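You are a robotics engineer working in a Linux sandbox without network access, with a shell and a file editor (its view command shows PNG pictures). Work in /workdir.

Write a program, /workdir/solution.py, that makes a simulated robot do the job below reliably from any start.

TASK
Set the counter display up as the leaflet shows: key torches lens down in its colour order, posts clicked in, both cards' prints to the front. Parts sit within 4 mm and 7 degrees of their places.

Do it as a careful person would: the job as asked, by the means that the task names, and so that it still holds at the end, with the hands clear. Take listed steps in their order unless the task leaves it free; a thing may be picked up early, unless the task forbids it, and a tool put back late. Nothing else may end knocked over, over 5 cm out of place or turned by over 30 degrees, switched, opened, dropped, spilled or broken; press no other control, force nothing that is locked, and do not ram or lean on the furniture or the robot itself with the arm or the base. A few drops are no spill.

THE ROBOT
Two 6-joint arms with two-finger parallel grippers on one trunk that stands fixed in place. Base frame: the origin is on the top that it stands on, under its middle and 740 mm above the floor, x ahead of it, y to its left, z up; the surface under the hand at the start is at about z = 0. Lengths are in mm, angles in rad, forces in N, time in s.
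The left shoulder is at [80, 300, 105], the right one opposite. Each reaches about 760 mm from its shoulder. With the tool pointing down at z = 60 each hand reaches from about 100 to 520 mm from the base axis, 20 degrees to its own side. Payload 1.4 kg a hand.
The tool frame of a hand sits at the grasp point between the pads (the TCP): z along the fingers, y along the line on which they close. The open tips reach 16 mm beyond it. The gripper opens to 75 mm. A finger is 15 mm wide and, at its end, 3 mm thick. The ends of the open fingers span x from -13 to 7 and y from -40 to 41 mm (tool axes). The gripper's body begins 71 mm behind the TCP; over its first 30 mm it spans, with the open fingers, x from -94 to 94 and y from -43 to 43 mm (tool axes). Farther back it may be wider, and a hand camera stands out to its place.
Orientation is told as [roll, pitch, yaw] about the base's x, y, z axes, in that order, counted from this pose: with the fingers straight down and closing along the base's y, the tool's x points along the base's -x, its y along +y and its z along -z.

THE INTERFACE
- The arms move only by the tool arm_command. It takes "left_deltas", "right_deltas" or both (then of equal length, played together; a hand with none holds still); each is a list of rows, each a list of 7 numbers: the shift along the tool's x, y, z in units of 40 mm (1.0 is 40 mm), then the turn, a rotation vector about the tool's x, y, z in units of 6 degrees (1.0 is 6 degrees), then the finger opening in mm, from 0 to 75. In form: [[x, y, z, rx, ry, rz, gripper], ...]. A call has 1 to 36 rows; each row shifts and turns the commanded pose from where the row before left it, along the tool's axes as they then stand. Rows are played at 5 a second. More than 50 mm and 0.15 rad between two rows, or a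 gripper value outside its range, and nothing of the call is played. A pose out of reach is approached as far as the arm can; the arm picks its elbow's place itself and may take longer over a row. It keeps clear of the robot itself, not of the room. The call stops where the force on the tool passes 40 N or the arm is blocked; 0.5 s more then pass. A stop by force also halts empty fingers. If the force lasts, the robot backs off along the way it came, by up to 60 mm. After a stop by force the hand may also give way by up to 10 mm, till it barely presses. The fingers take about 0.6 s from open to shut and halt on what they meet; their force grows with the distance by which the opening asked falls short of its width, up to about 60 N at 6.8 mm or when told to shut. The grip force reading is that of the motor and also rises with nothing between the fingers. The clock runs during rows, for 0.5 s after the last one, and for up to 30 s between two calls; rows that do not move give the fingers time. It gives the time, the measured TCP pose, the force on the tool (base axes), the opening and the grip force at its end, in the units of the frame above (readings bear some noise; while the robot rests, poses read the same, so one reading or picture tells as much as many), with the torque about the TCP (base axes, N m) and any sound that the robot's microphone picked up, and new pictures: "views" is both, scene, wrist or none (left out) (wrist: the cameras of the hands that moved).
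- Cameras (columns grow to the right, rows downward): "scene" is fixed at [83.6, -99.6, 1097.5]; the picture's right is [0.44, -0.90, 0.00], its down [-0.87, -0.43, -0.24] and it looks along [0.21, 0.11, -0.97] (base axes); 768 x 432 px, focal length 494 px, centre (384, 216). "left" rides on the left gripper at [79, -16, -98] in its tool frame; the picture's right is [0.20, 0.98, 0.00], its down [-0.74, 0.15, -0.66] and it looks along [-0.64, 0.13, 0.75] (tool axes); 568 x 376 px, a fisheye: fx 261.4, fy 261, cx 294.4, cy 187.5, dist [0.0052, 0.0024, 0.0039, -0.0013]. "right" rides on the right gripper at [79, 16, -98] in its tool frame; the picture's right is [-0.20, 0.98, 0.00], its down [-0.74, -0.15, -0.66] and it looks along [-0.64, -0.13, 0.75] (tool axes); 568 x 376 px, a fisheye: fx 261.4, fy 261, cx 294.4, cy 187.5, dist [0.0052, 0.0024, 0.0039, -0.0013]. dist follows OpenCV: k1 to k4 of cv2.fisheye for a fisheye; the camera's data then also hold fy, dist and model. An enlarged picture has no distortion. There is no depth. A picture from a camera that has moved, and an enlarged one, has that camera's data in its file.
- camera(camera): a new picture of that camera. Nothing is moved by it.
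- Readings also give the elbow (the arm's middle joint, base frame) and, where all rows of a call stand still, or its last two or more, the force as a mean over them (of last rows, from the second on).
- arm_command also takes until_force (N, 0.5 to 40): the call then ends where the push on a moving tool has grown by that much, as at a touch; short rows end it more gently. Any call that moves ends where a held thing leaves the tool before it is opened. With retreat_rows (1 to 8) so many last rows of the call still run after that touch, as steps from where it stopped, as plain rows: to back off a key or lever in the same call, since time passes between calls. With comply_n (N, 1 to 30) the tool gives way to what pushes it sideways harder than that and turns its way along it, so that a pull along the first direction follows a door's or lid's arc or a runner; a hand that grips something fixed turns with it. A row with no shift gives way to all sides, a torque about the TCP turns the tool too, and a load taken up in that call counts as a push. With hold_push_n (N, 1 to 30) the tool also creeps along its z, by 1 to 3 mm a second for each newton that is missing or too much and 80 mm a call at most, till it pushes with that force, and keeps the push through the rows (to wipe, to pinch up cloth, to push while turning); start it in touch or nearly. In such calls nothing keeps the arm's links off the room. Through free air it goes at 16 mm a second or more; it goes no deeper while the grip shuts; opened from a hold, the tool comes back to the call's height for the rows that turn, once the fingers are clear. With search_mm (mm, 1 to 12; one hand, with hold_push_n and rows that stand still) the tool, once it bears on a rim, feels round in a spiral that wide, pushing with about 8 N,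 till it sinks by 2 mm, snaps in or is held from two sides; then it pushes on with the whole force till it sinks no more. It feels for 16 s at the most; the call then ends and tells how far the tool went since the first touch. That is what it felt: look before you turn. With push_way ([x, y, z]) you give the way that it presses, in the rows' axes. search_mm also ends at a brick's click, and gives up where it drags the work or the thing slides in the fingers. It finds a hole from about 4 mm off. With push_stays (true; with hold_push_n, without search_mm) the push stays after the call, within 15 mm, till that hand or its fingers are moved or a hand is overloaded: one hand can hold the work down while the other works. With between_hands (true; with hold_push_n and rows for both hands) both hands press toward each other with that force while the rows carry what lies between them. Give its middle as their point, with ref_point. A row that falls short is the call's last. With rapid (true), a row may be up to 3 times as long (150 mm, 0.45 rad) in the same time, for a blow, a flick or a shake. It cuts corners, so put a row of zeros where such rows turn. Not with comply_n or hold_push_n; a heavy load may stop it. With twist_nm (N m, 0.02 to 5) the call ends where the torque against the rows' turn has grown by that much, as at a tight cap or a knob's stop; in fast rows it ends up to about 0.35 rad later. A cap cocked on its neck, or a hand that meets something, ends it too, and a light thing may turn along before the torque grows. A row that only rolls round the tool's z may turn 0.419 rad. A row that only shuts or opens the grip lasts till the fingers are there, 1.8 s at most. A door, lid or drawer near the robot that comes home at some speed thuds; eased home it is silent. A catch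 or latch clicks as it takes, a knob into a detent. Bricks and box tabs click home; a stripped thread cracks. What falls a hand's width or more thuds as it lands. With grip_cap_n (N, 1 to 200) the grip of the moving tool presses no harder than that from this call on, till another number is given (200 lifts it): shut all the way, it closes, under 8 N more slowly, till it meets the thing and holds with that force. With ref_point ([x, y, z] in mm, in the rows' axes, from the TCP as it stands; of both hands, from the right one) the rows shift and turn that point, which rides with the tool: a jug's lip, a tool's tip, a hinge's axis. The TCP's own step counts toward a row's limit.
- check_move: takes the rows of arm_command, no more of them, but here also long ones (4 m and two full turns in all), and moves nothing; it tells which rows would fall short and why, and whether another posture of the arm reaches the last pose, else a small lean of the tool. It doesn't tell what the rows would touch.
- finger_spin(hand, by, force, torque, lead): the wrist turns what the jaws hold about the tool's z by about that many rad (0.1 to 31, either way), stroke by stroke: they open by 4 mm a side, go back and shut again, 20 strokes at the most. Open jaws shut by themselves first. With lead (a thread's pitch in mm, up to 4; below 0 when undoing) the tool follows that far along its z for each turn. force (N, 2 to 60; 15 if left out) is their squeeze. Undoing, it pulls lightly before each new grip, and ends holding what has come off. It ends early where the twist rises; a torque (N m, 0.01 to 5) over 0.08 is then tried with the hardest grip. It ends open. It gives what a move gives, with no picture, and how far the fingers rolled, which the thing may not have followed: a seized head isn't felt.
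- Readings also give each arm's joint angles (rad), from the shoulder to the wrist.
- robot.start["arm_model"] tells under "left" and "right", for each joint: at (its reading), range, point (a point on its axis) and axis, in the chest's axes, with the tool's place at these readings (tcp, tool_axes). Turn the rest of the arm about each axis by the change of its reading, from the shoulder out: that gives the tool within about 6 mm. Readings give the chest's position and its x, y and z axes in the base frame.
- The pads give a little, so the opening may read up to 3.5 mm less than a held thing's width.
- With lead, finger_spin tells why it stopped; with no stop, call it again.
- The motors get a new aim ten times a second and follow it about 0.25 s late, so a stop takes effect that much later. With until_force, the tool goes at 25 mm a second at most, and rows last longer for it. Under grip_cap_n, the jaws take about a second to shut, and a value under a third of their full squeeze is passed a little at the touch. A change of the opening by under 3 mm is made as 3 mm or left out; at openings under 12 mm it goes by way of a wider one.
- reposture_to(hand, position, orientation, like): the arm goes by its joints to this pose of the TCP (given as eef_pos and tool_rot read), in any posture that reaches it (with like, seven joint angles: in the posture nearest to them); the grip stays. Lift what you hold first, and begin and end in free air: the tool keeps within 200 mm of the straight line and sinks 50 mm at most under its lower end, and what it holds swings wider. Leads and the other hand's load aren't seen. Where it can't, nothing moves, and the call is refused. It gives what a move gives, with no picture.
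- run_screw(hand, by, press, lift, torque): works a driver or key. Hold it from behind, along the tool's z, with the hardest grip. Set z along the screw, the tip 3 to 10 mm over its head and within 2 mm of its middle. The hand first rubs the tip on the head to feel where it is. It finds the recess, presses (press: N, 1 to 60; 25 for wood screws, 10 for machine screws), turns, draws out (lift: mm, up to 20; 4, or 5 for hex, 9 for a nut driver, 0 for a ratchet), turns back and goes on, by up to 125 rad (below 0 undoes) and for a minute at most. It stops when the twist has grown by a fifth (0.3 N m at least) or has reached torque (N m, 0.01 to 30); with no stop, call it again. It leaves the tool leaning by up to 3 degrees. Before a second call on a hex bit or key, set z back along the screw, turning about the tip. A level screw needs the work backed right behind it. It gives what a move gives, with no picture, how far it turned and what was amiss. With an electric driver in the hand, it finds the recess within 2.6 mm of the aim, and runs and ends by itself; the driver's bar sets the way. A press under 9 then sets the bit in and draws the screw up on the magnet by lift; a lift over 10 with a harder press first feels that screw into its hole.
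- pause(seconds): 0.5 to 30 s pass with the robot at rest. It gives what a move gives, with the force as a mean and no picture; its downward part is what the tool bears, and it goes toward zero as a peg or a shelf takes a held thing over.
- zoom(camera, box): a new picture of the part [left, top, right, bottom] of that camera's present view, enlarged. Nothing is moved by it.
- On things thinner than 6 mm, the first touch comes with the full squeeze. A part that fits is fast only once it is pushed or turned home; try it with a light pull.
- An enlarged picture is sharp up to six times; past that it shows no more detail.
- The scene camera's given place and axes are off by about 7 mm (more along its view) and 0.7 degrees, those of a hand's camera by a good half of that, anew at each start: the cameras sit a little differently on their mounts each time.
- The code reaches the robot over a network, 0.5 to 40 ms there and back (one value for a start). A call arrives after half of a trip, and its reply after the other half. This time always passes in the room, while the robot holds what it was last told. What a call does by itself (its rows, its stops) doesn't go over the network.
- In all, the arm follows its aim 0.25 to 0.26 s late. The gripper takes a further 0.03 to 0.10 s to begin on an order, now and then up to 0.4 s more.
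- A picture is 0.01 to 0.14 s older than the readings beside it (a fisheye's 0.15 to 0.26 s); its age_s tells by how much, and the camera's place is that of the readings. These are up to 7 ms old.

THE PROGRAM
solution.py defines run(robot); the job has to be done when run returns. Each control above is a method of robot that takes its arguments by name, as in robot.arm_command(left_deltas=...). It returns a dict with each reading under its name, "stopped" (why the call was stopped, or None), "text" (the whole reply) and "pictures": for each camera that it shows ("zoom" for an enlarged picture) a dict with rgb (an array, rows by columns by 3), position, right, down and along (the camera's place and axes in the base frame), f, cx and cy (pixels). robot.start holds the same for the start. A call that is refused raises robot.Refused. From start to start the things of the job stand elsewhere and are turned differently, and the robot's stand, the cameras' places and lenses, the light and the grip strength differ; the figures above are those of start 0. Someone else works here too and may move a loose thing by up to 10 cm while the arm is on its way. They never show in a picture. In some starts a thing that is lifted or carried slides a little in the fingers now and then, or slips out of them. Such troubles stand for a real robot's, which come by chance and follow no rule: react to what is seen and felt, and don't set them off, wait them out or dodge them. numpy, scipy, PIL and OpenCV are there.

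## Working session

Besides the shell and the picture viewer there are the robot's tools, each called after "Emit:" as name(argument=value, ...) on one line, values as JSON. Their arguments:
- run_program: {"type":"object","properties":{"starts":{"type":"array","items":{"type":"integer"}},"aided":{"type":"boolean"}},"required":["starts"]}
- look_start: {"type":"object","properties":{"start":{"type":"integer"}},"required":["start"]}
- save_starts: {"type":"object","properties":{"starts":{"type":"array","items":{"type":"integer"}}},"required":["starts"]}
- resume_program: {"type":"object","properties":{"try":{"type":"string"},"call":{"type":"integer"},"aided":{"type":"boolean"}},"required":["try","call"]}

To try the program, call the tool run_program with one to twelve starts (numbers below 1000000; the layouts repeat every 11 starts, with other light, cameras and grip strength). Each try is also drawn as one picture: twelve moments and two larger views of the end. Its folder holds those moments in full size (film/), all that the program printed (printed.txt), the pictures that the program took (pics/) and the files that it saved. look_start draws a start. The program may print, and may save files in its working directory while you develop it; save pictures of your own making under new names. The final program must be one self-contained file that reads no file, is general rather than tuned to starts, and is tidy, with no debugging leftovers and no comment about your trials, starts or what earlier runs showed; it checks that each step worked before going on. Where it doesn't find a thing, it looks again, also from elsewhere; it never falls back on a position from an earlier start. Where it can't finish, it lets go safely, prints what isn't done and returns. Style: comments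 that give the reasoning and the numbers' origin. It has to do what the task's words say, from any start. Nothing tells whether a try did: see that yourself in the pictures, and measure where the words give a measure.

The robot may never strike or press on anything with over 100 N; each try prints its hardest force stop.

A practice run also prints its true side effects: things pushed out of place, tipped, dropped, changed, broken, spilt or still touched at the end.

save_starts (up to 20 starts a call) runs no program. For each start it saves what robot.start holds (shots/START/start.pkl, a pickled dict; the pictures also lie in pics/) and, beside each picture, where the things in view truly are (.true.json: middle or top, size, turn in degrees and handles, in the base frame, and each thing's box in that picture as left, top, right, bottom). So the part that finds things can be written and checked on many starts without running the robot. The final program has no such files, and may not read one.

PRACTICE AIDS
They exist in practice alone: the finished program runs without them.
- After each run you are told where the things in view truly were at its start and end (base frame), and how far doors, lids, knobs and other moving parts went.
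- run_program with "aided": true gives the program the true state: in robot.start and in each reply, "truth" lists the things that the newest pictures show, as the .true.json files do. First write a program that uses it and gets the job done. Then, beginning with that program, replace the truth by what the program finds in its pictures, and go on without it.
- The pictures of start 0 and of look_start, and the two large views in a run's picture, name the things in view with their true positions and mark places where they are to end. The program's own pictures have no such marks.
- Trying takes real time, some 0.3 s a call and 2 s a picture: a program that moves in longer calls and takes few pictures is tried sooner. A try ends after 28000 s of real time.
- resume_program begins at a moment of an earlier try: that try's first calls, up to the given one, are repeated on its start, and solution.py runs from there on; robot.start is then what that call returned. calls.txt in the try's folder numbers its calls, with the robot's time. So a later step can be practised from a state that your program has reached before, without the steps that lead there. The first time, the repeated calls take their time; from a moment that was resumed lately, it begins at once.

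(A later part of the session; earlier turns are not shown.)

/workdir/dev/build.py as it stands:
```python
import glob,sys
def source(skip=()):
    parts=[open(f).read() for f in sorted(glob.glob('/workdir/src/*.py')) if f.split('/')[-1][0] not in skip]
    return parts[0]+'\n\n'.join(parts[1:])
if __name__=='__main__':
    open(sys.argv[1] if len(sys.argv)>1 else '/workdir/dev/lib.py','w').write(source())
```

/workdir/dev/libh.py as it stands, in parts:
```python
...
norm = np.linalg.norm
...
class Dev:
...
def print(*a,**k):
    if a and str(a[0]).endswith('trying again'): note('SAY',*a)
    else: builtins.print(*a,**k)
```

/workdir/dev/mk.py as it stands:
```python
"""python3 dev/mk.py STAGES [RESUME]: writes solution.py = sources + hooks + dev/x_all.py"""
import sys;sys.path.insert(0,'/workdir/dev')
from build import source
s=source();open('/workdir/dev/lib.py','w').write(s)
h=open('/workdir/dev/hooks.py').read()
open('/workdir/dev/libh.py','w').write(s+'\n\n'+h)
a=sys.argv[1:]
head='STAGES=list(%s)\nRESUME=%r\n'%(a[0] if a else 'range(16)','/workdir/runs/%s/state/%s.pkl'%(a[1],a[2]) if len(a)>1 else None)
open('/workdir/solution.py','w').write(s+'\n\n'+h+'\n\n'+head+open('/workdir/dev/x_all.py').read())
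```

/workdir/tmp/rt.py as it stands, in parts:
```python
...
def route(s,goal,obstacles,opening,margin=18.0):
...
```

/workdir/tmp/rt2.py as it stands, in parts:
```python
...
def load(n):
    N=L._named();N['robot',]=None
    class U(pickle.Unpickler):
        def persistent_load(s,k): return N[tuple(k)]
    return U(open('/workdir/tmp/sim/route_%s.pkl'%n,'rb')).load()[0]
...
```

```bash
cd /workdir && cat src/j_skill.py
```

```text
# ----------------------------------------------------------------------------
# Taking, handing over and setting in
# ----------------------------------------------------------------------------
def novelty(along, used):
    """How much some ways of looking differ from those already used, up to 1."""
    return np.min([np.ones(len(along))] + [norm(along - way, axis=1) for way in used], 0)


class Worker(Cell):
    def confirm(self, hand, thing):
        """Looks whether a thing, and what it stands on, is still where the plan has it."""
        loose, before = thing.stack[0], thing.pose
        if self.in_sight(hand, loose) > 0.15:
            group = [member for member in self.group(loose) if not member.shape.smooth or member is loose]
            view = self.close_view(hand, group, 20)
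            # If one of the parts on it is amiss, it still shows by itself.
            if not (self.follow(view, group) or len(group) > 1 and self.follow(view, [loose])):
                if loose.parent is None:
                    self.lose(loose)
                raise Trouble(f"the {loose.name} is not where it was")
        distance, angle = apart(before, thing.pose)
        if distance > 15 or angle > 12 * DEG:
            raise Trouble(f"the {loose.name} has moved")

    def look_over(self, things, least=0.0):
        """Looks from ever new places till each thing is made out where it should be, three times at the most.
        One that was twice in sight and never made out counts as lost. Returns those that were made out."""
        looks, made_out, used = dict.fromkeys(things, 0), set(), []

        def favour(along):
            # The display's rows and the cards show best from the front or the back.
            frontal = np.abs(along @ things[0].stack[0].pose[:3, 1]) if things[0].seat else 0.5
            return (0.5 + frontal) * novelty(along, used)

        for _ in range(8):
            pending = [thing for thing in looks if looks[thing] < 3]
            if not pending:
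                break
            points = np.array([(*thing.centre[:2], apply(thing.pose, thing.shape.box)[:, 2].max()) for thing in pending])
            hand = self.move_to_see(self.free_hands(), points, np.ones(len(points)), (170, 380), favour)
            used.append(hand.camera.pose[:3, 2])
            if things[0].seat:
                self.confirm(hand, things[0].stack[0])
            for thing in pending:
                # A card that is seen edge on tells nothing, nor does a part that is far off.
                sides, sight = np.ptp(thing.shape.box, axis=0), hand.camera.pose[:3, 3] - thing.centre
                breadth = np.abs(unit(sight) @ thing.pose[:3, :3]) @ (sides.min() / sides)
                if self.in_sight(hand, thing) > 0.35 and breadth > 0.25 and norm(sight) < 520:
                    looks[thing] += 1
                    if self.follow(self.close_view(hand, [thing]), [thing], least):
                        made_out.add(thing)
                        looks[thing] += 3 * (thing.seat is None or all(np.less(thing.seat.miss(thing), (3, 5 * DEG))))
        missing = [thing for thing in things if looks[thing] > 1 and thing not in made_out]
        for thing in missing:
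            thing.fell |= thing.seat is not None
            self.lose(thing)
        if missing:
            raise Trouble("not seen in its place: " + ", ".join(thing.name for thing in missing))
        return made_out

    def tell_ends(self, thing):
        """The outline of a post or a card is much the same either way up, so after a fall a hand looks at a side that
        shows the groove, the print or the cut corners. Tells whether it is the other way round than it was believed."""
        flip, used, lead = shift(z=thing.shape.box[-1, 2]) @ turn(y=np.pi), [], 0.0

        def favour(along):
            return np.max([-along @ thing.pose[:3, :3] @ front for front in thing.kind.fronts], 0) * novelty(along, used) - 0.2

        while thing.fell and thing.kind.fronts and len(used) < 3 and abs(lead) < 0.1:
            points = apply(thing.pose, thing.shape.centre + 0.7 * (thing.shape.box - thing.shape.centre))
            try:
                hand = self.move_to_see(self.free_hands(), points, np.ones(len(points)), (150, 400), favour)
            except NoWay:
                break
            used.append(hand.camera.pose[:3, 2])
            view, matches = self.close_view(hand, [thing], 20), []
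            for _ in range(2):
                P = self.belief.P.copy()
                for frame in (thing, self.left, self.right):
                    frame.doubt(P, 1)
                matches.append(Fit(view, [thing], P).seek().match)
                thing.turn_over(flip)
            # The right way round it meets 0.85 of its edges or more; the wrong way 0.15 to 0.4 fewer, or 0.05 to 0.1
            # fewer on a card's bare back.
            lead += (matches[1] - matches[0]) * (max(matches) > 0.75)
        if lead > 0.07:
            thing.turn_over(flip)
        return lead > 0.07

    def find(self, things, failures):
        """Seeks those that are not known. What has fallen may lie in so many ways that it has to show in a second
        view too; if it does not, it is sought on round where it fell."""
        fallen = {thing: self.lost[thing] for thing in things if thing.fell and not thing.known}
        self.search(things, hands_first=failures % 2 == 0 and failures > 0)
        for thing, zone in fallen.items():
            with contextlib.suppress(Trouble):
                self.tell_ends(thing)
                if self.look_over([thing], BEYOND_CHANCE - 0.1 - 0.04 * failures):
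                    continue
            thing.found, self.lost[thing] = False, zone
            raise Trouble(f"what was taken for the {thing.name} does not show in a second view")

    def look_in_hand(self, hand):
        return self.follow(self.close_view(hand, [hand.held]), [hand.held])

    def grip(self, hand, thing, grasp):
        """Comes to a grasp in stages, with a look at each, and shuts the fingers on the thing."""
        (tool, width, opening, _), seat = grasp, thing.seat
        q, obstacles = hand.posture(thing.pose @ tool)[None], Obstacles(self.fixed_blocks() + self.thing_blocks([thing]))
        opening = max((opening, released(width)), key=lambda opening: min(hand.clearance(q, obstacles, opening, True)[0], 3))
        way = hand.way_out(thing.pose @ tool, opening)
        hand.travel(hand.posture(moved(thing.pose @ tool, way)), opening)
        self.confirm(hand, thing)
        hand.settle(moved(thing.pose @ tool, 0.5 * way), 1.5)
        view = self.close_view(hand, [thing])
        if not self.follow(view, thing.stack):
            self.confirm(hand, thing)
        if len(thing.stack) > 1:
            self.follow(view, [thing])
        edgewise = thing.kind in (HEADER, PRICE) and width > 10
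        try:
            # In free air a hand misses by 6 mm at the first go and by 2 mm at the second.
            for _ in range(2):
                hand.settle(thing.pose @ tool, 0.8, tries=2)
                if apart(hand.pose, thing.pose @ tool)[0] > 6:
                    raise Trouble(f"the fingers meet something on their way to the {thing.name}")
            if edgewise:
                # A card's edges are thinner than the heights are known, so the fingertips go down on what it lies on.
                hand.glide(thing.pose @ shift(y=5 * np.sign(tool[1, 2]) - apply(tool, TIP * Z)[1]) @ tool, pace=3, free=False)
            slip = to_vector(inv(hand.pose) @ thing.pose @ tool)
            # A card is pinched only lightly from edge to edge, lest it buckle.
            hand.jaws(0, 18 if edgewise else thing.kind.squeeze)
            # The pads give, so the opening reads up to 3.5 mm under the width.
            if not max(width - 5, 0.6) < hand.opening < width + 2.5:
                raise Trouble(f"the fingers shut to {hand.opening:.0f} mm on the {thing.name}, not to {width:.0f} mm")
        except Trouble:
            # Fingers that stayed round the thing would take it along unawares.
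            hand.droop[:] = 0
            hand.glide(hand.pose, free=False)
            hand.jaws(opening)
            hand.glide(moved(hand.pose, way))
            if self.other(hand).held is not thing:
                # A neighbour may have rolled or been moved into the way.
                near = [other for other in self.things if other.found and other.parent is None and norm(other.centre - thing.centre) < 150]
                self.look_over([thing] + [other for other in near if other is not thing and other.kind not in (LEAFLET, RACK, BASE)])
            raise
        self.origins.setdefault(thing, thing.pose)
        # The pads have centred the thing and turned it flat against them.
        thing.put(hand.pose @ from_vector(slip * (1, 0, 1, 0, 1, 0)) @ inv(tool), SLID / 3, SLID, hand, hand.pose)
        hand.held, hand.held_width, hand.failures, hand.seats = thing, hand.opening, 0, {seat} - {None}

    def take(self, hand, thing, grasp):
        rise = thing.seat.depth + 15 if thing.seat else 30
        self.grip(hand, thing, grasp)
        hand.glide(moved(hand.pose, rise * Z), pace=8)
        self.look_in_hand(hand)

    def let_go(self, hand):
        """Opens and draws back. The command is first set to where the hand is, so that it does not spring."""
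        opening = released(hand.held_width + 1)
        hand.held = None
        hand.glide(hand.pose, free=False)
        hand.jaws(opening)
        hand.back_out()

    def hand_over(self, giver, pose, grasp):
        thing = giver.held
        giver.travel(giver.posture(pose @ inv(thing.local)))
        self.look_in_hand(giver)
        giver.settle(pose @ inv(thing.local), 2)
        taker = self.other(giver)
        self.grip(taker, thing, grasp)
        self.let_go(giver)
        self.look_in_hand(taker)

    def second_eye(self, hand, points, final, rays):
        """Brings the other hand's camera to look across these rays of sight, along which depth is judged poorly.
        Failing that, the scene camera (None) may have a free view."""

        def favour(along):
            # A white part shows better against the table than against the wall.
            across = np.min([norm(np.cross(along, ray), axis=1) for ray in rays], 0)
            return (across - 0.3) * (1 - 0.6 * along[:, 2].clip(-0.4, 0))

        for distances in ((170, 340), (340, 560)):
            try:
                return [self.move_to_see([self.other(hand)], points, np.ones(len(points)), distances, favour, hand.blocks(final))]
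            except NoWay:
                continue
        return [None] if self.in_sight(None, hand.held) > 0.5 else []

    def sight(self, eyes, thing, seat, points):
        """Pictures that show a thing and its seat together. For each in which the thing is made out, tells by
        how much it corrected the thing's place over the seat."""
        corrections = []
        for eye in eyes:
            before = inv(seat.pose) @ thing.pose
            view = self.view(eye, np.vstack([points, apply(thing.pose, thing.shape.box)]))
            self.follow(view, seat.parent.stack + list(seat.guides))
            if self.follow(view, [thing]):
                corrections.append(apart(before, inv(seat.pose) @ thing.pose)[0])
        return corrections

    def lower(self, hand, seat, twin, eyes, points, offset):
        """Lines the held thing up over the seat's mouth and lowers it. Tells whether it went all the way down."""
        thing = hand.held

        def tool(height, aside=np.zeros(3)):
            return moved(seat.pose @ shift(*offset, height) @ twin @ inv(thing.local), aside)

        def left():
            return (inv(seat.pose) @ thing.pose)[2, 3]

        for look, (gap, near) in enumerate([(6, 1.2)] + 3 * [(3, 0.6)]):
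            hand.settle(tool(seat.depth + gap), near, thing.local[:3, 3])
            corrections = self.sight(eyes, thing, seat, points)
            if not corrections:
                raise Trouble(f"the {thing.name} can't be made out in the hand")
            if look and max(corrections) < 3:
                break
        else:
            raise Trouble(f"the pictures disagree on where the {thing.name} is")
        hand.settle(tool(seat.depth + 2), 0.5, thing.local[:3, 3])
        for height in np.arange(seat.depth - 6, 0, -15):
            hand.glide(tool(height), pace=5, free=False)
            if left() > height + 5:
                return False
        # The soft arm presses with some 0.4 N for each mm of overshoot; a small circle helps the chamfers.
        for over, radius in ((2, 0), (5, 0), (5, 1.5)):
            for angle in range(0, 361 if radius else 1, 90):
                hand.glide(tool(-over, radius * level(angle)), pace=5, free=False)
                if left() < seat.catch + 1.3:
                    return True
        # What has passed the mouth this far has met the bottom, and was believed a little too high.
        return left() < seat.catch + min(4, 0.3 * seat.depth)

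    def set_in(self, hand, seat, twin):
        thing = hand.held
        hand.seats.add(seat)
        hovers = hand.posture(moved(seat.pose @ twin @ inv(thing.local), np.outer(seat.depth + np.array([40, 30, 20, 12]), Z)))
        hand.travel(hovers[np.minimum(leeway(hovers), 0.08).argmax()])
        self.confirm(hand, seat.parent)
        self.look_in_hand(hand)
        if self.tell_ends(thing):
            raise Trouble(f"the {thing.name} is upside down in the hand")
        (x, y, _), top = thing.shape.box[-1], seat.depth
        points = apply(seat.pose, box((-x - 12, x + 12), (-y - 12, y + 12), (top - 5, top + 15)))
        hand.settle(seat.pose @ shift(z=top + 10) @ twin @ inv(thing.local), 2, thing.local[:3, 3])
        mouth = apply(seat.pose, box((-x, 0, x), (-y, 0, y), (top + 2, top + 15)))
        rays, self.snapped = [unit(mouth.mean(0) - hand.camera.pose[:3, 3])], False
        hand.failures += 1  # till it lets go
        # The chamfers catch 2 mm. A miss is first looked at from elsewhere, then tried beside the place shown.
        for offset in [(0, 0), (0, 0)] + [(2.5, 0), (0, 2.5), (-2.5, 0), (0, -2.5)] * (hand.failures > 1):
            if not any(offset):
                eyes = self.second_eye(hand, mouth, hand.posture(seat.pose @ twin @ inv(thing.local)), rays) + [hand]
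                rays.append(unit(mouth.mean(0) - self.other(hand).camera.pose[:3, 3]))
            went_in = False
            try:
                went_in = self.lower(hand, seat, twin, eyes, points, offset)
            finally:
                if not (went_in or hand.emptied()):
                    hand.glide(moved(hand.pose, (top + 8 - (inv(seat.pose) @ thing.pose)[2, 3]) * Z), pace=6, free=False)
            if went_in:
                break
        else:
            raise Trouble(f"the {thing.name} does not go into its seat")
        self.release_in(hand, seat)
        if not self.sight(eyes, thing, seat, points):
            self.look_over([thing])

    def release_in(self, hand, seat):
        """Presses the held thing home if the seat has a catch, and leaves it there."""
        thing = hand.held
        if seat.catch:
            self.press_home(hand, seat)
        seat.receive(thing)
        self.let_go(hand)

    def press_home(self, hand, seat):
        """Presses ever harder till the catch is heard. Friction takes a fifth, so the last try is just under 40 N."""
        q, point = hand.q.copy(), hand.held.centre
        hand.jaws(0, 60)
        with contextlib.suppress(Trouble):
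            # The robot keeps the arms apart by their commands, which lie far off while one presses.
            hand.make_room(np.array([hand.pressing(q, point, force) for force in (20, 30, 40)]), hand.opening)
        with contextlib.suppress(Trouble):
            for force in np.unique(np.minimum((16, 24, 32, 40, 46), hand.strength(q, point))):
                if not self.snapped:
                    hand.press(q, point, force)
        seat.clicked = self.snapped
        with contextlib.suppress(Trouble):
            hand.press(q, point, 2)

    def press_anew(self, thing, whim):
        """Takes a part that has not clicked in by the grasp in which a hand presses hardest."""
        plan, seat = Plan(self, thing, whim), thing.seat
        costs = {hand: plan.picking(hand) + 3 * plan.weakness(hand, [thing.pose])[0] for hand in self.hands.values()}
        hand = min(costs, key=lambda hand: costs[hand].min())
        if np.isinf(costs[hand].min()):
            raise NoWay(f"no grasp reaches the {thing.name}")
        self.snapped = False
        self.grip(hand, thing, plan.grasps[costs[hand].argmin()])
        self.release_in(hand, seat)

    def lay_down(self, hand, pose):
        thing = hand.held
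        hand.travel(hand.posture(moved(pose @ inv(thing.local), 35 * Z)))
        self.look_in_hand(hand)
        hand.settle(moved(pose @ inv(thing.local), 6 * Z), 1.5)
        self.put_down(hand, pose)

    def put_down(self, hand, pose):
        thing = hand.held
        hand.glide(moved(pose @ inv(thing.local), -2.5 * Z), pace=4, free=False)
        thing.put(on_table(*thing.pose[:2, 3], yaw_of(thing.pose @ inv(pose))) @ shift(*-pose[:2, 3]) @ pose, NUDGED, NUDGED)
        self.let_go(hand)
        self.confirm(hand, thing)

    def fell_into(self, seat, thing):
        """Looks whether a thing that was lost over a seat sits in it."""
        if norm((thing.pose - seat.pose)[:2, 3]) < 120:
            seat.receive(thing)
            with contextlib.suppress(Trouble):
                if thing in self.look_over([thing]) and all(np.less(seat.miss(thing), (5, 12 * DEG))):
                    # A step that rides on its seat's low rim looks much like one that sits in it, so it is set in anew.
                    thing.seat = None if thing.kind in STEPS else seat
                    return True
        return False

    def recover(self, trouble):
        """After a trouble: what a hand has lost is sought round that place, but first in a seat right under it."""
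        print(f"{trouble}; trying again")
        for hand in self.hands.values():
            hand.doubt(self.belief.P, 0.0 if isinstance(trouble, NoWay) else 0.5)
            if hand.held is not None and hand.emptied():
                thing, hand.held = hand.held, None
                thing.fell = True
                # It may still hang on the shut fingers, as a step does when they get in between its cups.
                with contextlib.suppress(Trouble):
                    hand.jaws(released(hand.held_width))
                if not any(self.fell_into(seat, thing) for seat in hand.seats):
                    self.lose(thing)

    def put_all_down(self):
        """Lays whatever a hand holds on the nearest free place."""
        for hand in self.hands.values():
            thing = hand.held
            if thing is None:
                continue
            rests = self.random.choice(thing.kind.rests, 1200)
            x, y, yaw = self.random.normal(size=(3, 1200)) * self.random.uniform(0, 1, 1200) * [[150], [200], [1.5]]
            # If the fingertips reach beyond its underside, it has to drop the last few mm.
            drops = self.random.choice((0, 0, 0, 5, 12), 1200)
            poses = on_table(thing.pose[0, 3] + x, thing.pose[1, 3] + y, yaw_of(thing.pose @ inv(rests)) + yaw) @ rests
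            poses = moved(poses, np.outer(drops, Z))
            plan = Plan(self, thing)
            costs = plan.leaving(hand, poses)[:, -1] + shortfall(room(thing.kind, poses, plan.blocks), 3, 30)
            costs += np.hypot(x, y) / 50 + np.abs(yaw) + 3 * drops - 5 * rests[:, 2, :3] @ thing.pose[2, :3]
            if not np.isfinite(costs.min()):
                raise NoWay(f"no place to lay the {thing.name} down")
            self.lay_down(hand, poses[costs.argmin()])

    def start_afresh(self, thing):
        """A part that keeps failing may not lie in the hand as it is believed to: it is laid down and made out anew.
        One that can't be taken where it fell may not be there at all, so it is sought elsewhere first."""
        if thing.parent is None:
            self.mirages.append((thing.kind, thing.centre))
        with contextlib.suppress(Trouble):
            self.put_all_down()
            thing.fell = True
            self.lose(thing)

    def bring(self, thing, seat):
        """Takes one planned step after another, till the thing is seen to sit in its seat."""
        troubles = 0
        for step_count in range(40):
            try:
                self.find([part for part in self.things if not part.found], troubles)
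                # What has clicked in, or carries other parts, or is shut in by them, is not taken out again.
                bound = seat.clicked or any(len(self.group(part)) > 1 for part in (thing, *seat.guides))
                if seat.holds(thing, 3, 5) or (thing.seat is seat and bound):
                    return
                if thing.seat is seat and seat.catch:
                    self.tell_ends(thing)
                if thing.seat is seat and seat.catch and thing.pose[2, 2] > 0:
                    self.press_anew(thing, 0.7 * step_count)
                    continue
                hand, step, *details = Plan(self, thing, 0.7 * troubles).next_step(seat)
                if step == "take":
                    self.take(hand, thing, *details)
                else:
                    {"set in": self.set_in, "hand over": self.hand_over, "lay down": self.lay_down}[step](hand, *details)
            except Trouble as trouble:
                troubles += 1
                self.recover(trouble)
                if troubles == 15:
                    break
                # A card is hard to get off the table again.
                held, loose = isinstance(thing.parent, Hand), thing.found and thing.parent is None
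                if troubles % 5 == 0 and (held and thing.kind not in (HEADER, PRICE) or loose and thing.fell):
                    self.start_afresh(thing)
        raise Trouble(f"the {thing.name} could not be brought to its place")

    def level_way(self, hand, thing, tool, goal):
        """The height and poses by which a tray goes to a goal: it slides if it can, else it goes low over the parts."""
        obstacles = Obstacles(self.fixed_blocks() + self.thing_blocks([thing]), -np.inf)
        line = hand.frames_at(np.linspace(*hand.posture(np.array([thing.pose, goal]) @ tool), 25))[6] @ inv(tool)
        line = on_table(line[:, 0, 3], line[:, 1, 3], yaw_of(line))
        outward = np.sin(np.linspace(0, np.pi, 25))[:, None] * unit((line[:, :3, 3] - hand.local[:3, 3]) * (1, 1, 0))
        # The rack is held far from its centre of mass, so it can only slide. The way may bow round what is in it.
        for bow, height in itertools.product((0, -50, 50, -100), (0, 48, 72) if thing.kind is BASE else (0,)):
            way = moved(line, bow * outward)
            q = hand.posture(moved(way @ tool, height * Z))
            if leeway(q).min() > 0.02:
                gaps, ramp = hand.clearance(q, obstacles, 30, load=apply(inv(tool), thing.kind.points)), np.arange(25) / 2 - 1
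                # Close to an end the way needs no more room than the end itself has.
                if (gaps > np.clip(np.minimum(gaps[0] + ramp, gaps[-1] + ramp[::-1]), 3 + height / 6, 8 + height / 6)).all():
                    return height, way
        return None

    def best_move(self, thing, poses, costs, whim):
        """The cheapest move to one of these poses: (cost, hand, grasp, goal, level way or None)."""
        plan, best = Plan(self, thing, whim), (np.inf, None, None, None, None)
        poses, costs = poses[np.isfinite(costs)], costs[np.isfinite(costs)]
        for hand in self.hands.values():
            picking = plan.picking(hand)
            plan.costs[hand][np.isinf(picking)] = np.inf
            total, barred = picking + plan.leaving(hand, poses) + costs[:, None], np.zeros(len(picking))
            for _ in range(min(60, np.isfinite(total).sum())):
                # A grasp whose ways turn out to be barred gives place to the others.
                k, g = np.unravel_index((total + 0.2 * barred).argmin(), total.shape)
                cost, total[k, g] = total[k, g], np.inf
                if cost >= best[0]:
                    break
                if thing.kind not in (BASE, RACK):
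                    best = (cost, hand, plan.grasps[g], poses[k], None)
                elif (way := self.level_way(hand, thing, plan.tools[g], poses[k])) and cost + way[0] / 50 < best[0]:
                    best = (cost + way[0] / 50, hand, plan.grasps[g], poses[k], way)
                barred[g] += 1
        return best

    def move(self, thing, hand, grasp, goal, level_way):
        if hand is None:
            raise NoWay(f"no way to move the {thing.name}")
        if level_way is None:
            self.take(hand, thing, grasp)
            self.lay_down(hand, goal)
            return
        height, way = level_way
        self.other(hand).park()
        self.grip(hand, thing, grasp)
        if height:
            hand.settle(moved(way[0] @ inv(thing.local), height * Z), 3, tries=3)
            self.look_in_hand(hand)
        hand.trace(hand.posture(moved(way @ inv(thing.local), (height + 1) * Z)))
        hand.settle(moved(goal @ inv(thing.local), (height > 0) * 10 * Z), 4, tries=2)
        hand.droop[:] = 0
        self.put_down(hand, goal)

    def clear_away(self, thing, wanted, whim):
        """Lays a part elsewhere, turned much as it is, since the blocks in wanted need its place."""
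        x, y, yaw = self.random.uniform((130, self.side_wall + 150, -0.6), (480, self.far_left - 100, 0.6), (1200, 3)).T
        poses = on_table(x, y, yaw) @ shift(*-thing.centre[:2]) @ thing.pose
        costs = shortfall(room(thing.kind, poses, self.fixed_blocks() + self.thing_blocks([thing])), 20, 55)
        costs += shortfall(room(thing.kind, poses, wanted), 60, 110) + np.hypot(x - thing.centre[0], y - thing.centre[1]) / 150
        self.move(thing, *self.best_move(thing, poses, costs, whim)[1:])
```

```bash
cd /workdir && cat src/h_cell.py; cat tmp/rt2.py; cat dev/sim.py
```

```text
# ----------------------------------------------------------------------------
# The work place: what stands where, and looking at it
# ----------------------------------------------------------------------------
# Each picture of a hand's camera seems to be taken from a slightly different place, since no shape is exact.
# With that in the belief, a picture tells mainly how the things in it lie to each other.
PICTURE_ERROR = spread(0.5, 0.7, 0.1, 0.1)


class Cell:
    def __init__(self, robot):
        self.robot, self.belief, self.random = robot, Belief(), np.random.default_rng(0)
        self.hands = {side: Hand(self, side, robot.start) for side in ("left", "right")}
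        self.left, self.right = self.hands.values()
        self.lenses = robot.start["pictures"]
        self.scene_camera = Frame(self.belief, camera_in(self.lenses["scene"]), spread(7, 12, 0.7, 0.7))
        for side, hand in self.hands.items():
            hand.camera = Frame(self.belief, inv(hand.aim) @ camera_in(self.lenses[side]), spread(4, 4, 0.5, 0.5), hand)
        for hand in self.hands.values():
            hand.lens = Frame(self.belief, np.eye(4), PICTURE_ERROR, hand.camera)
        self.things, self.lost, self.mirages, self.origins, self.tints = [], {}, [], {}, {}
        self.snapped = self.stirred = False
        # The room's side wall can be as near as 180 mm to the right arm, but the hand starts clear of it.
        self.side_wall, self.far_left = min(-440, self.right.pose[1, 3] - 120), None

    def add(self, kind):
        self.things.append(Thing(self.belief, kind))
        return self.things[-1]

    def call(self, control, **arguments):
        try:
            reply = getattr(self.robot, control)(**arguments)
        except self.robot.Refused as refusal:
            raise Trouble(f"{control} was refused: {refusal}") from refusal
        for hand in self.hands.values():
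            if control != "zoom":
                hand.take(reply)
        self.stirred = control == "arm_command"
        self.snapped |= any("heard" in line and ("snap" in line or "click" in line) for line in reply.get("text", "").splitlines())
        return reply

    def other(self, hand):
        return self.left if hand is self.right else self.right

    def free_hands(self):
        return [hand for hand in self.hands.values() if hand.held is None]

    def group(self, thing):
        """The thing, and all that stands on it."""
        return [thing] + [other for other in self.things if other is not thing and other.found and other.rides_on(thing)]

    def lose(self, thing):
        """Till the thing is found again, the hands keep over all places within 100 mm of where it was."""
        points = np.vstack([apply(member.pose, member.shape.box) for member in self.group(thing)])
        reach, top = norm(points[:, :2] - thing.centre[:2], axis=1).max() + 100, np.ptp(points[:, 2])
        self.lost[thing] = (shift(*thing.centre[:2], top / 2), np.array([reach, reach, top / 2, reach]))
        for member in self.group(thing):
            member.doubt(self.belief.P, 1)
        thing.put(thing.pose, NUDGED, NUDGED)
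        thing.found = False

    def fixed_blocks(self):
        """The pole between the arms with its foot and head, the arms' feet, and the walls (the back one 680 mm off or more)."""
        blocks = [block((-60, 38), (-40, 40), (0, 1000), 40), block((-66, 66), (-66, 66), (0, 50), 66),
                  block((-300, 60), (-110, 110), (430, 1000)), block((680, 900), (-1500, 1500), (0, 1500)),
                  block((-500, 900), (self.side_wall - 200, self.side_wall), (0, 1500))]
        for hand in self.hands.values():
            blocks += placed(hand.local, [block((-38, 38), (-102, 102), (0, 8)), block((-40, 40), (-40, 40), (0, 70), 40)])
        if self.far_left is None:
            # Till they are found, the rack's posts and the leaflet may stand anywhere in these two zones.
            return blocks + [block((300, 700), (-900, 1200), (0, 165)), block((500, 700), (-900, 1200), (0, 290))]
        # Beyond the job's things lies other work: low parts, and a leaflet of its own behind them.
        return blocks + [block((100, 700), (self.far_left, 1500), (0, 60)), block((460, 700), (self.far_left, 1500), (0, 290))]

    def thing_blocks(self, without=()):
        return [b for thing in self.things if thing.known and not any(thing.rides_on(w) for w in without)
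                for b in thing.blocks()] + [zone for thing, zone in self.lost.items() if not thing.found]

    def obstacles(self, hand, transit=False, more=()):
        """All that a hand may meet. On its way it keeps over the height of a lying part, which may have moved."""
        return Obstacles(self.fixed_blocks() + self.thing_blocks([hand]) + self.other(hand).blocks() + list(more), 35 if transit else 0)

    def bodies(self):
        return [thing for thing in self.things if thing.known] + self.left.bodies() + self.right.bodies() + [Fixture(POLE_SHAPE, np.eye(4))]

    def view(self, hand, points):
        """An enlarged picture of these points from a hand's camera, or with None from the scene camera."""
        camera, name = (hand.camera, hand.side) if hand else (self.scene_camera, "scene")
        lens, c = self.lenses[name], apply(inv(camera.pose), points)
        size = np.array(lens["rgb"].shape[1::-1])
        off_axis = np.arctan2(norm(c[:, :2], axis=1), c[:, 2])
        # The fisheye's radius is its angle to within 1 %. Beyond 50 degrees a flat picture is stretched too much.
        radius = np.minimum(off_axis, 50 * DEG) if hand else np.tan(np.minimum(off_axis, 60 * DEG))
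        uv = unit(c[:, :2]) * radius[:, None] * lens["f"] + [lens["cx"], lens["cy"]]
        low, high = uv.min(0).clip(0, size), uv.max(0).clip(0, size)
        half = np.maximum((high - low) / 2 + 6, 32)
        middle = (low + high) / 2
        corners = np.r_[(middle - half).clip(0, size - 40), (middle + half).clip(40, size)]
        # A picture is up to 0.26 s old, and the arm ends its move as much later than its last row.
        if self.stirred:
            time.sleep(0.4)
        picture = self.call("zoom", camera=name, box=[int(v) for v in corners])["pictures"]["zoom"]
        if hand:
            # The picture tells where the camera was read, and so where the arm had crept to by then.
            hand.read(camera_in(picture) @ inv(camera.home))
            self.belief.fade(hand.lens.part, 0.0, np.diag(PICTURE_ERROR ** 2))
        return View(picture, hand.lens if hand else camera, self.bodies(), self.tints.get(name, 0.0))

    def close_view(self, hand, things, margin=12):
        points = np.vstack([apply(thing.pose, thing.shape.box) for thing in things])
        return self.view(hand, (points[:, None] + margin * np.vstack([np.eye(3), -np.eye(3)])).reshape(-1, 3))

    def wide_view(self, hand, points=None):
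        """A view of much of the table, from which the camera's colour cast is learnt."""
        view = self.view(hand, apply(hand.camera.pose, box((-1, 1), (-1, 1), [0.8])) if points is None else points)
        tint = tint_of(view)
        if tint is not None:
            view.tint = self.tints[hand.side if hand else "scene"] = tint
        return view

    def calibrate(self, hand):
        """Finds how the camera truly sits on the hand, from the hand's own fingers."""
        reading = pose_in(self.call("pause", seconds=0.5), hand.side)
        picture = self.call("zoom", camera=hand.side, box=[150, 100, 430, 376])["pictures"]["zoom"]
        hand.camera.home = inv(reading) @ camera_in(picture)
        view = View(picture, hand.camera, hand.bodies())
        fit = Fit(view, view.scene[:2], self.belief.P).seek()
        if fit.match > GOOD_MATCH:
            fit.accept()
        return fit.match > GOOD_MATCH

    def follow(self, view, things, least=0.0):
        """Corrects the belief about a thing, and others that stand on it, by a view. Tells whether they are there,
        for which their edges and half their colours may have to come to some least share."""
        first, fits = things[0], []
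        # The arm that holds it, or else the one that looks, may be off too, unless this view has just shown it true.
        arms = [hand for hand in self.hands.values() if first.rides_on(hand) != view.camera.rides_on(hand)
                and (first.rides_on(hand) or not view.anchored)]
        # It is sought ever farther off; a farther place has to fit clearly better.
        for slack, enough in ((0, 0.86), (1, 0.8), (3, 0)):
            P = self.belief.P.copy()
            for frame in arms + things:
                frame.doubt(P, slack)
            fit = Fit(view, things, P).seek(4 if slack else 2)
            fits.append((fit.worth - 0.05 * len(fits), fit))
            if fit.worth > enough - 0.1 * first.shape.smooth:
                break
        fit = max(fits, key=lambda fit: fit[0])[1]
        # A step that is taken to lie one cup along from where it is still meets two thirds of its edges.
        if first.kind in STEPS and fit.match < 0.86:
            along, pitch = np.arange(len(fit.x)) == first.part.start, CUPS[1] - CUPS[0]
            rivals = [Fit(view, things, fit.P + np.diag(along * pitch ** 2)) for _ in range(2)]
            for rival, by in zip(rivals, (pitch, -pitch)):
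                rival.refine(fit.x + along * by, (4, 2.5, 1.5, 0.8))
            fit = max([fit] + rivals, key=lambda rival: rival.match + 0.08 * (rival is fit))
        # A smooth thing has only its outline, for part of which other edges may pass, so its colour has to show too.
        if fit.match < GOOD_MATCH or fit.surprise > 40 or (first.shape.smooth and fit.match < 0.85 and colour_match(fit) < 0.25):
            return False
        if least and fit.match + colour_match(fit) / 2 < least:
            return False
        fit.accept()
        view.anchored = True
        return True

    def viewpoints(self, hand, points, weights, distances, favour, avoid):
        """Free postures that show many of the points, the best first, each with its worth."""
        n, random = 8000, self.random
        along = unit(random.normal(size=(n, 3)) - 0.8 * Z)
        eyes = points[random.choice(len(points), n, p=weights / weights.sum())] - along * random.uniform(*distances, (n, 1))
        cameras = from_axes(unit(np.cross(along, random.normal(size=(n, 3)))), along, eyes)
        # The fingers fill the picture's lower part, so the camera aims 10 degrees beyond the points.
        cameras = cameras @ turn(x=-10 * DEG)
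        q = hand.posture(cameras @ inv(hand.camera.local))
        keep = leeway(q) > 0.08
        q, cameras, along = q[keep], cameras[keep], along[keep]
        seen = apply(inv(cameras), points)
        inside = (np.abs(seen[..., :2]).max(2) < 0.6 * seen[..., 2]) & (norm(seen, axis=2) < 1.5 * distances[1])
        liking = (1 - 0.08 * norm(q - hand.q, axis=1)) * (1 if favour is None else favour(along))
        best, obstacles = [], self.obstacles(hand, True, avoid)
        for some in np.array_split(np.argsort(-(inside @ weights) * liking), 8):
            if len(some) and len(best) < 25:
                best += list(some[hand.clearance(q[some], obstacles, hand.opening, load=hand.load()) > 25])
        scene = [thing for thing in self.things if thing.known and not thing.rides_on(hand)] + self.other(hand).bodies()
        scene.append(Fixture(POLE_SHAPE, np.eye(4)))
        result = []
        for k in best[:25]:
            tool = cameras[k] @ inv(hand.camera.local)
            eye = Eye(Fixture(None, cameras[k]), 300, 0)
            own = [Fixture(body.shape, tool @ body.local) for body in hand.bodies()[:3]]
            shows = inside[k] & (eye.cast(eye.pixels(points), scene + own)[0] > seen[k, :, 2] - 30)
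            result.append((shows @ weights * liking[k], q[k]))
        return sorted(result, key=lambda r: -r[0])

    def move_to_see(self, hands, points, weights, distances, favour=None, avoid=()):
        """Takes one of the hands to where its camera shows the points, and returns it; favour rates the ways of looking."""
        options = [(*option, hand) for hand in hands for option in self.viewpoints(hand, points, weights, distances, favour, avoid)[:3]]
        for worth, q, hand in sorted(options, key=lambda option: -option[0]):
            if worth > 0:
                try:
                    hand.travel(q)
                    return hand
                except NoWay:
                    continue
        raise NoWay("no free place to look from")

    def in_sight(self, hand, thing):
        """The share of the thing that a hand's camera, or the scene camera, should have before it, unhidden."""
        eye, points = Eye(hand.camera if hand else self.scene_camera, 300, 0), apply(thing.pose, thing.kind.points)
        seen = apply(inv(eye.camera.pose), points)
        depth = eye.cast(eye.pixels(points), [body for body in self.bodies() if body not in self.group(thing)])[0]
        return np.mean((np.abs(seen[:, :2]).max(1) < 0.8 * seen[:, 2]) & (depth > seen[:, 2] - 15))

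    def unlikely(self, thing, spot):
        """Whether a spot is far from where the thing fell, among the other work, or where it has proved not to be."""
        if thing.fell and norm(spot - self.lost[thing][0][:3, 3]) > 300:
            return True
        # The job's parts lie up to 360 mm to the left of their leaflet, and may be moved by 100 mm.
        if any(other.kind is LEAFLET and other.known and spot[1] > other.centre[1] + 500 for other in self.things):
            return True
        return any(kind is thing.kind and norm(spot - mirage) < 50 for kind, mirage in self.mirages)

    def discover(self, hand, view, things, attempt):
        """Seeks in a wide view those of the things that are not known, and looks closer at the likeliest spots.
        In later attempts it asks for less. Returns the kinds and spots that remain in doubt."""
        pixels, doubtful = pixel_grid((0, 0), view.size - 1, 2), []
        missing = {thing.kind: thing for thing in things if not thing.known}
        colours = new_colours(view, pixels, (), any(thing.fell for thing in missing.values()))
        spots = [(*resting_poses(view, self.group(thing), spot)[0][:2], kind)
                 for kind, thing in missing.items() for spot in blobs(view, thing, colours, pixels)[:8]]
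        # The leaflet and the rack come first, since their prints resemble the parts; else the best match gets a spot.
        for score, pose, kind in sorted(spots, key=lambda spot: -spot[0] - (spot[2] in (LEAFLET, RACK))):
            thing = next((thing for thing in things if thing.kind is kind and not thing.known), None)
            spot = apply(pose, kind.sketch.centre)
            if thing is None or score < (0.05 if thing.fell else 0.25 if attempt < 4 else 0.12):
                continue
            if attempt < 9 and self.unlikely(thing, spot):
                continue
            # What is known explains a spot, and so does the foot of the leaflet's stand.
            known = [other for other in self.things if other.known]
            if view.cast(view.pixels([spot]), known)[1][0] >= 0 and not thing.fell or any(
                    other.kind is LEAFLET and room(kind, pose[None], other.blocks())[0] < -20 for other in known):
                continue
            there = [Fixture(member.kind.sketch, pose @ inv(thing.pose) @ member.pose) for member in self.group(thing)]
            rivals = [other for other in things if not other.known and (other is thing or {kind, other.kind} == set(STEPS))]
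            # From high above one step passes for the other, or for one that is upside down, so a hand has to look.
            # So it has where the scene camera keeps seeing a thing's colours but not its shape.
            if hand is None and kind in STEPS and (thing.fell or len(rivals) > 1) or recognise(
                    self.close_view(hand, there, 25), [self.group(other) for other in rivals], spot,
                    (thing.fell or kind.shape.smooth) * (BEYOND_CHANCE - attempt / 100)) or hand is None and attempt > 11 and not thing.known:
                doubtful.append((kind, spot))
        return doubtful

    def take_bearings(self, hand, most):
        """Calibrates an arm on the largest few known things that its camera has in sight."""
        loose = [thing for thing in self.things if thing.known and thing.parent is None and thing.kind is not LEAFLET
                 and self.in_sight(hand, thing) > 0.5]
        for thing in sorted(loose, key=lambda thing: -norm(thing.shape.box[-1]) / norm(thing.centre - hand.camera.pose[:3, 3]))[:most]:
            group = self.group(thing)
            self.follow(self.close_view(hand, group, 30), group)

    def uncover(self, points, weights):
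        """Turns the free arms so that they hide as little as they can of the points from the scene camera."""
        eye = self.scene_camera.pose[:3, 3]
        for hand in self.free_hands():
            q = np.array([hand.q] + [(swing, lean, *hand.rest[2:]) for swing in np.arange(-1.2, 1.3, 0.3) for lean in (-0.65, -0.3, 0)])
            frames = hand.frames_at(q)
            centres = np.concatenate([hand.link_centres(frames), apply(frames[6], hand.OUTLIERS)], 1)
            hidden = (norm(np.cross(centres[:, :, None] - eye, unit(points - eye)), axis=3) < 80).any(1) @ weights
            hidden[1:] += 0.02 * weights.sum() + np.where(hand.clearance(q[1:], self.obstacles(hand, True), hand.opening) > 25, 0, np.inf)
            if hidden.argmin():
                hand.travel(q[hidden.argmin()])

    def oversight(self, hand, view, points):
        """The chance that a thing at each of these points on the table would have been missed in a view."""
        pixels = view.pixels(points)
        owner = view.cast(pixels, view.scene)[1]
        chance = np.array([0.9 if body not in self.things else 0.35 if body.kind is LEAFLET else 0.15 for body in view.scene] + [0.35])[owner]
        chance[(owner < 0) & (colours_at(view, pixels[None])[0] == NAMES.index("table"))] = 0.15
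        if hand:
            chance = np.maximum(chance, np.clip(norm(points - view.camera.pose[:3, 3], axis=1) / 300 - 1.5, 0, 1))
        return np.where(view.holds(pixels, 30), chance, 1)

    def search(self, things, hands_first=False):
        """Finds things by the scene camera and the free hands' cameras in turn, each time looking where none has yet."""
        points = box(np.arange(20, 640, 40), np.arange(TABLE_TOP[0, 1] + 70, self.far_left or 720, 40), [10])

        def around(spot, radius):
            return np.exp(-(norm(points - spot, axis=1) / radius) ** 2)

        reach = np.min([norm(points - hand.local[:3, 3], axis=1) for hand in self.hands.values()], 0)
        weights, hints, followed = np.where((reach > 80) & (reach < 620), 0.01, 0.001), [], []
        weights += sum(around(self.lost[thing][0][:3, 3], 110) for thing in things if thing in self.lost)
        for attempt in range(2 * hands_first, 27):
            missing = [thing for thing in things if not thing.known]
            if not missing:
                return
            if attempt == 11 and any(thing.kind in STEPS for thing in missing):
                # It may have been taken for the other step.
                for step in [thing for thing in self.things if thing.kind in STEPS and thing.known and thing.parent is None]:
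                    self.lose(step)
            known = [thing.centre for thing in self.things if thing.known]
            hints = [(kind, spot) for kind, spot in hints if any(thing.kind is kind for thing in missing)
                     and all(norm(spot - centre) > 40 for centre in known) and sum(norm(spot - other) < 60 for other in followed) < 2]
            # The job's things lie near each other.
            likely = weights * (0.2 + np.max([0 * weights] + [around(centre, 250) for centre in known], 0))
            try:
                if attempt % 3 == 0 or attempt == 1:
                    self.uncover(points, likely)
                    hand, zones = None, [box((0, 620), (y - 300, y + 300), (0, 100)) for y in (-400, 50, 500)]
                else:
                    if hints:
                        followed.append(hints.pop(0)[1])
                        likely = around(followed[-1], 80)
                    hand, zones = self.move_to_see(self.free_hands(), points, likely, (260, 480)), [None]
                    self.take_bearings(hand, 2)
            except NoWay:
                weights = np.sqrt(weights * weights.max())
                continue
            missed = 1
            for zone in zones:
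                view = self.wide_view(hand, zone)
                hints += self.discover(hand, view, missing, attempt)
                missed = np.minimum(missed, self.oversight(hand, view, points))
            # A thing is made out best where all of it shows, so a point's worst neighbour counts too.
            weights *= np.sqrt(missed * [missed[norm(points - point, axis=1) < 60].max() for point in points])
            if self.far_left is None:
                # The job's things stand clear of the side wall, the rack by 310 mm or more.
                self.side_wall = min([self.side_wall] + [thing.centre[1] - (310 if thing.kind is RACK else 180) for thing in things if thing.known])
        missing = [thing for thing in things if not thing.known]
        for thing in missing:
            # What was known once and can't be found as it lay may have been knocked over.
            thing.fell = thing in self.lost
        if missing:
            raise Trouble("not found: " + ", ".join(thing.name for thing in missing))
import sys;sys.path.insert(0,'/workdir/dev')
from sim import *
def load(n):
    N=L._named();N['robot',]=None
    class U(pickle.Unpickler):
        def persistent_load(s,k): return N[tuple(k)]
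    return U(open('/workdir/tmp/sim/route_%s.pkl'%n,'rb')).load()[0]
if __name__=='__main__':
  for n in sys.argv[1:]:
    c,side,goal,obstacles,opening=load(n);s=c.hands[side];Dev.cell=c
    ends,ld=np.array([s.q,goal]),s.load();at_ends=s.clearance(ends,obstacles,opening,load=ld)
    def spare(q):
        needed = np.min([0.8 * min(gap, 1.25 * gap) - 1 + 0.2 * s.strides(q, end) for gap, end in zip(at_ends, ends)], 0)
        return np.minimum(s.clearance(q, obstacles, opening, load=ld) - np.minimum(needed, 18), leeway(q) - min(leeway(ends).min() - 0.01, 0.03))
    def leg(a,b): return np.linspace(a, b, 3 + int(np.abs(b - a) @ (500, 500, 400, 250, 200, 100) / 20))
    tools=s.frames_at(ends)[6];builtins.print(n,brief(tools[0]),brief(tools[1]),'other',s.cell.other(s).q.round(1),'base',brief(c.base.pose))
    R=[]
    for e,T in zip(ends,tools):
        for way in (Z,-T[:3,2]):
            q=s.posture(np.array([moved(T,way*d) for d in (15,35,60,100,150)]))
            builtins.print('   ',['%.0f/%.2f'%(spare(leg(e,x)).min(),leeway(x)) if np.isfinite(x).all() else 'nan' for x in q])
    ok=0;t0=time.time()
    for k in range(4):
        try: s.route(goal,obstacles,opening);ok+=1
        except NoWay: pass
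    builtins.print('   ok',ok,'of 4',round(time.time()-t0))
"""python3 dev/sim.py SEED...: the whole plan on made-up layouts, with perfect sight and a kinematic robot"""
import sys,os;sys.path.insert(0,'/workdir/dev')
import libh as L
from libh import *
from fake import Fake
os.makedirs('/workdir/tmp/sim',exist_ok=True);os.chdir('/workdir/tmp/sim')
L.save=lambda *a:None
class Rob(Fake):
    def arm_command(s,**k):
        r=Fake.arm_command(s,**k)
        for side,h in s.job.hands.items():
            if s.g[side]==0: r[side+'_gripper_width']=s.width[side]
        return r
class Sim(Job):
    def view(s,hand,points): return None
    def follow(s,view,things,least=0): return True
    def search(s,things,hands_first=False):
        for t in things: t.found=True
    def grip(s,hand,thing,grasp):
        s.robot.width[hand.side]=grasp[1]-0.7;Job.grip(s,hand,thing,grasp)
    def press_home(s,hand,seat):
        seat.clicked=True;s.strengths.append(int(hand.strength(hand.q,hand.held.centre)))
    def tell_ends(s,t): return False
def layout(seed):
    r=np.random.default_rng(seed);rob=Rob(0,L);rob.width={};c=Sim(rob);rob.job=c;c.strengths=[];Dev.cell=c;s=spread(.3,.02,.02,.3)
    for h in c.hands.values():
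        h.read(h.reading(h.rest));h.aim=h.reading(h.rest);rob.T[h.side]=h.aim
        c.belief.x[h.zeros]=r.normal(size=6)*np.array([.4,.4,.4,1.5,1.5,1.5])*DEG;c.belief.x[h.part][:3]=r.normal(size=3)*(4,2,2)
    y0=r.choice([0,0,190,r.uniform(0,520)]);c.far_left=2000;c.side_wall=-2000
    c.leaflet.put(on_table(r.uniform(485,555),y0+r.uniform(-170,0),r.uniform(-98,-81)*DEG),s,NUDGED)
    feet=np.array([(60,300,0),(60,-300,0)])
    def drop(t,xs,ys,yaws,gap=18,far=585):
        rest=t.kind.rests[r.integers(2) if t.shape.smooth else 0];cen=apply(rest,t.shape.centre)
        for _ in range(3000):
            p=np.array([r.uniform(*xs),y0+r.uniform(*ys),0]);pose=on_table(*p[:2],r.uniform(*yaws)*DEG)@shift(*-cen[:2])@rest
            d=norm(feet-p,axis=1).min()
            if 100<d<far and p[1]>-570 and room(t.kind,pose[None],c.fixed_blocks()+c.thing_blocks())[0]>gap:
                t.put(pose,s,NUDGED);return
        raise SystemError('no room')
    drop(c.base,(180,390),(-300,-245),(-180,180))
    drop(c.rack,(390,590),(-600,-410),(-118,-60),25)
    for t in c.torches: drop(t,(120,490),(-150,180),(-50,25),22)
    for t in (c.tall_step,c.low_step): drop(t,(25,605),(-660,-290),(-180,180),20)
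    for t in c.caps: drop(t,(100,575),(-370,250),(-180,180),22)
    loose=[t for t in c.things if t.parent is None]
    c.side_wall=min([-440]+[t.centre[1]-(310 if t.kind is RACK else 180) for t in loose])
    c.far_left=max(c.leaflet.centre[1]+420,max(t.centre[1] for t in loose)+130)
    c.order=list(r.permutation(2*list(TORCH_COLOURS)));c.places=c.seats()
    c.survey=c.read_leaflet=lambda:None
    return c
def short(t): return '%s(%.0f,%.0f,%.0f)'%(t.name[:4],*t.centre[:2],yaw_of(t.pose)/DEG)
if __name__=='__main__':
  for seed in map(int,sys.argv[1:]):
    Dev.log=open('%d.log'%seed,'w');Dev.t0=time.time()
    try: c=layout(seed)
    except SystemError: continue
    head=' '.join(short(t) for t in [c.leaflet,c.base,c.rack,c.low_step,c.tall_step]+c.caps);res='ok'
    try: c.work()
    except Trouble as e:
        res='FAIL %s'%e
    except Exception: res='CRASH '+traceback.format_exc()
    log=open('%d.log'%seed).read().split('\n');says=[l.split('SAY ')[1][:-14] for l in log if 'SAY' in l]
    costs=[float(l.split('cost ')[1].split()[0]) for l in log if ' PLAN ' in l]
    from collections import Counter
    builtins.print(seed,res,'%.0fs'%(time.time()-Dev.t0),head,'-> base',short(c.base)[4:],'steps',len(costs),'worst %.0f'%max(costs+[0]),c.strengths,dict(Counter(says)) or '',flush=True)
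```

```bash
cd /workdir && cat dev/ed.py && cat > tmp/rt3.py <<'E'
import sys;sys.path.insert(0,'/workdir/tmp')
from rt2 import *
import glob
names=sys.argv[1:] or sorted(os.path.basename(f)[6:-4] for f in glob.glob('/workdir/tmp/sim/route_*.pkl'))
tot=0
for n in names:
    c,side,goal,obstacles,opening=load(n);s=c.hands[side];Dev.cell=c;Dev.log=open('/dev/null','w')
    ok=[];t0=time.time()
    for k in range(4):
        try: w=s.route(goal,obstacles,opening);ok.append('%d/%.1f'%(len(w),norm(np.diff(w,axis=0),axis=1).sum()))
        except NoWay: pass
    tot+=len(ok)
    builtins.print(n,len(ok),'of 4',round(time.time()-t0),ok,'direct %.1f'%norm(goal-s.q),flush=True)
builtins.print(tot,'of',4*len(names))
E
python3 dev/mk.py >/dev/null; time python3 tmp/rt3.py
```

```text
def sub(f,a,b,n=1):
    f=f if f.startswith('/') else '/workdir/'+f
    s=open(f).read();assert a in s,(f,a);open(f,'w').write(s.replace(a,b,n))
def span(f,a,b,new):
    """replace from the start of a up to the start of b (None: the end)"""
    f=f if f.startswith('/') else '/workdir/'+f
    s=open(f).read();i=s.index(a);j=len(s) if b is None else s.index(b,i);open(f,'w').write(s[:i]+new+s[j:])
11_1 4 of 4 3 ['4/2.2', '4/2.1', '3/2.3', '4/2.2'] direct 1.8
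11_2 3 of 4 24 ['4/1.4', '4/1.6', '4/1.9'] direct 1.0
45_1 2 of 4 21 ['4/2.2', '4/2.0'] direct 1.5
58_1 2 of 4 20 ['4/2.4', '4/2.3'] direct 1.7
58_2 4 of 4 8 ['4/2.5', '4/2.4', '3/2.4', '4/2.4'] direct 1.9
58_3 4 of 4 5 ['4/2.0', '4/2.1', '4/2.0', '4/2.1'] direct 1.5
5_1 4 of 4 5 ['3/3.8', '4/3.8', '4/3.8', '3/3.6'] direct 3.4
5_2 4 of 4 10 ['3/3.7', '5/3.7', '4/4.0', '5/3.8'] direct 3.4
61_1 0 of 4 21 [] direct 2.4
61_2 1 of 4 23 ['4/2.9'] direct 2.5
61_3 3 of 4 27 ['4/2.8', '4/1.9', '4/3.3'] direct 1.3
61_4 1 of 4 36 ['5/2.3'] direct 1.3
9_1 4 of 4 8 ['4/1.8', '3/1.6', '4/2.0', '4/1.8'] direct 1.3
36 of 52
real	3m31.182s
user	3m32.074s
sys	0m0.193s
```

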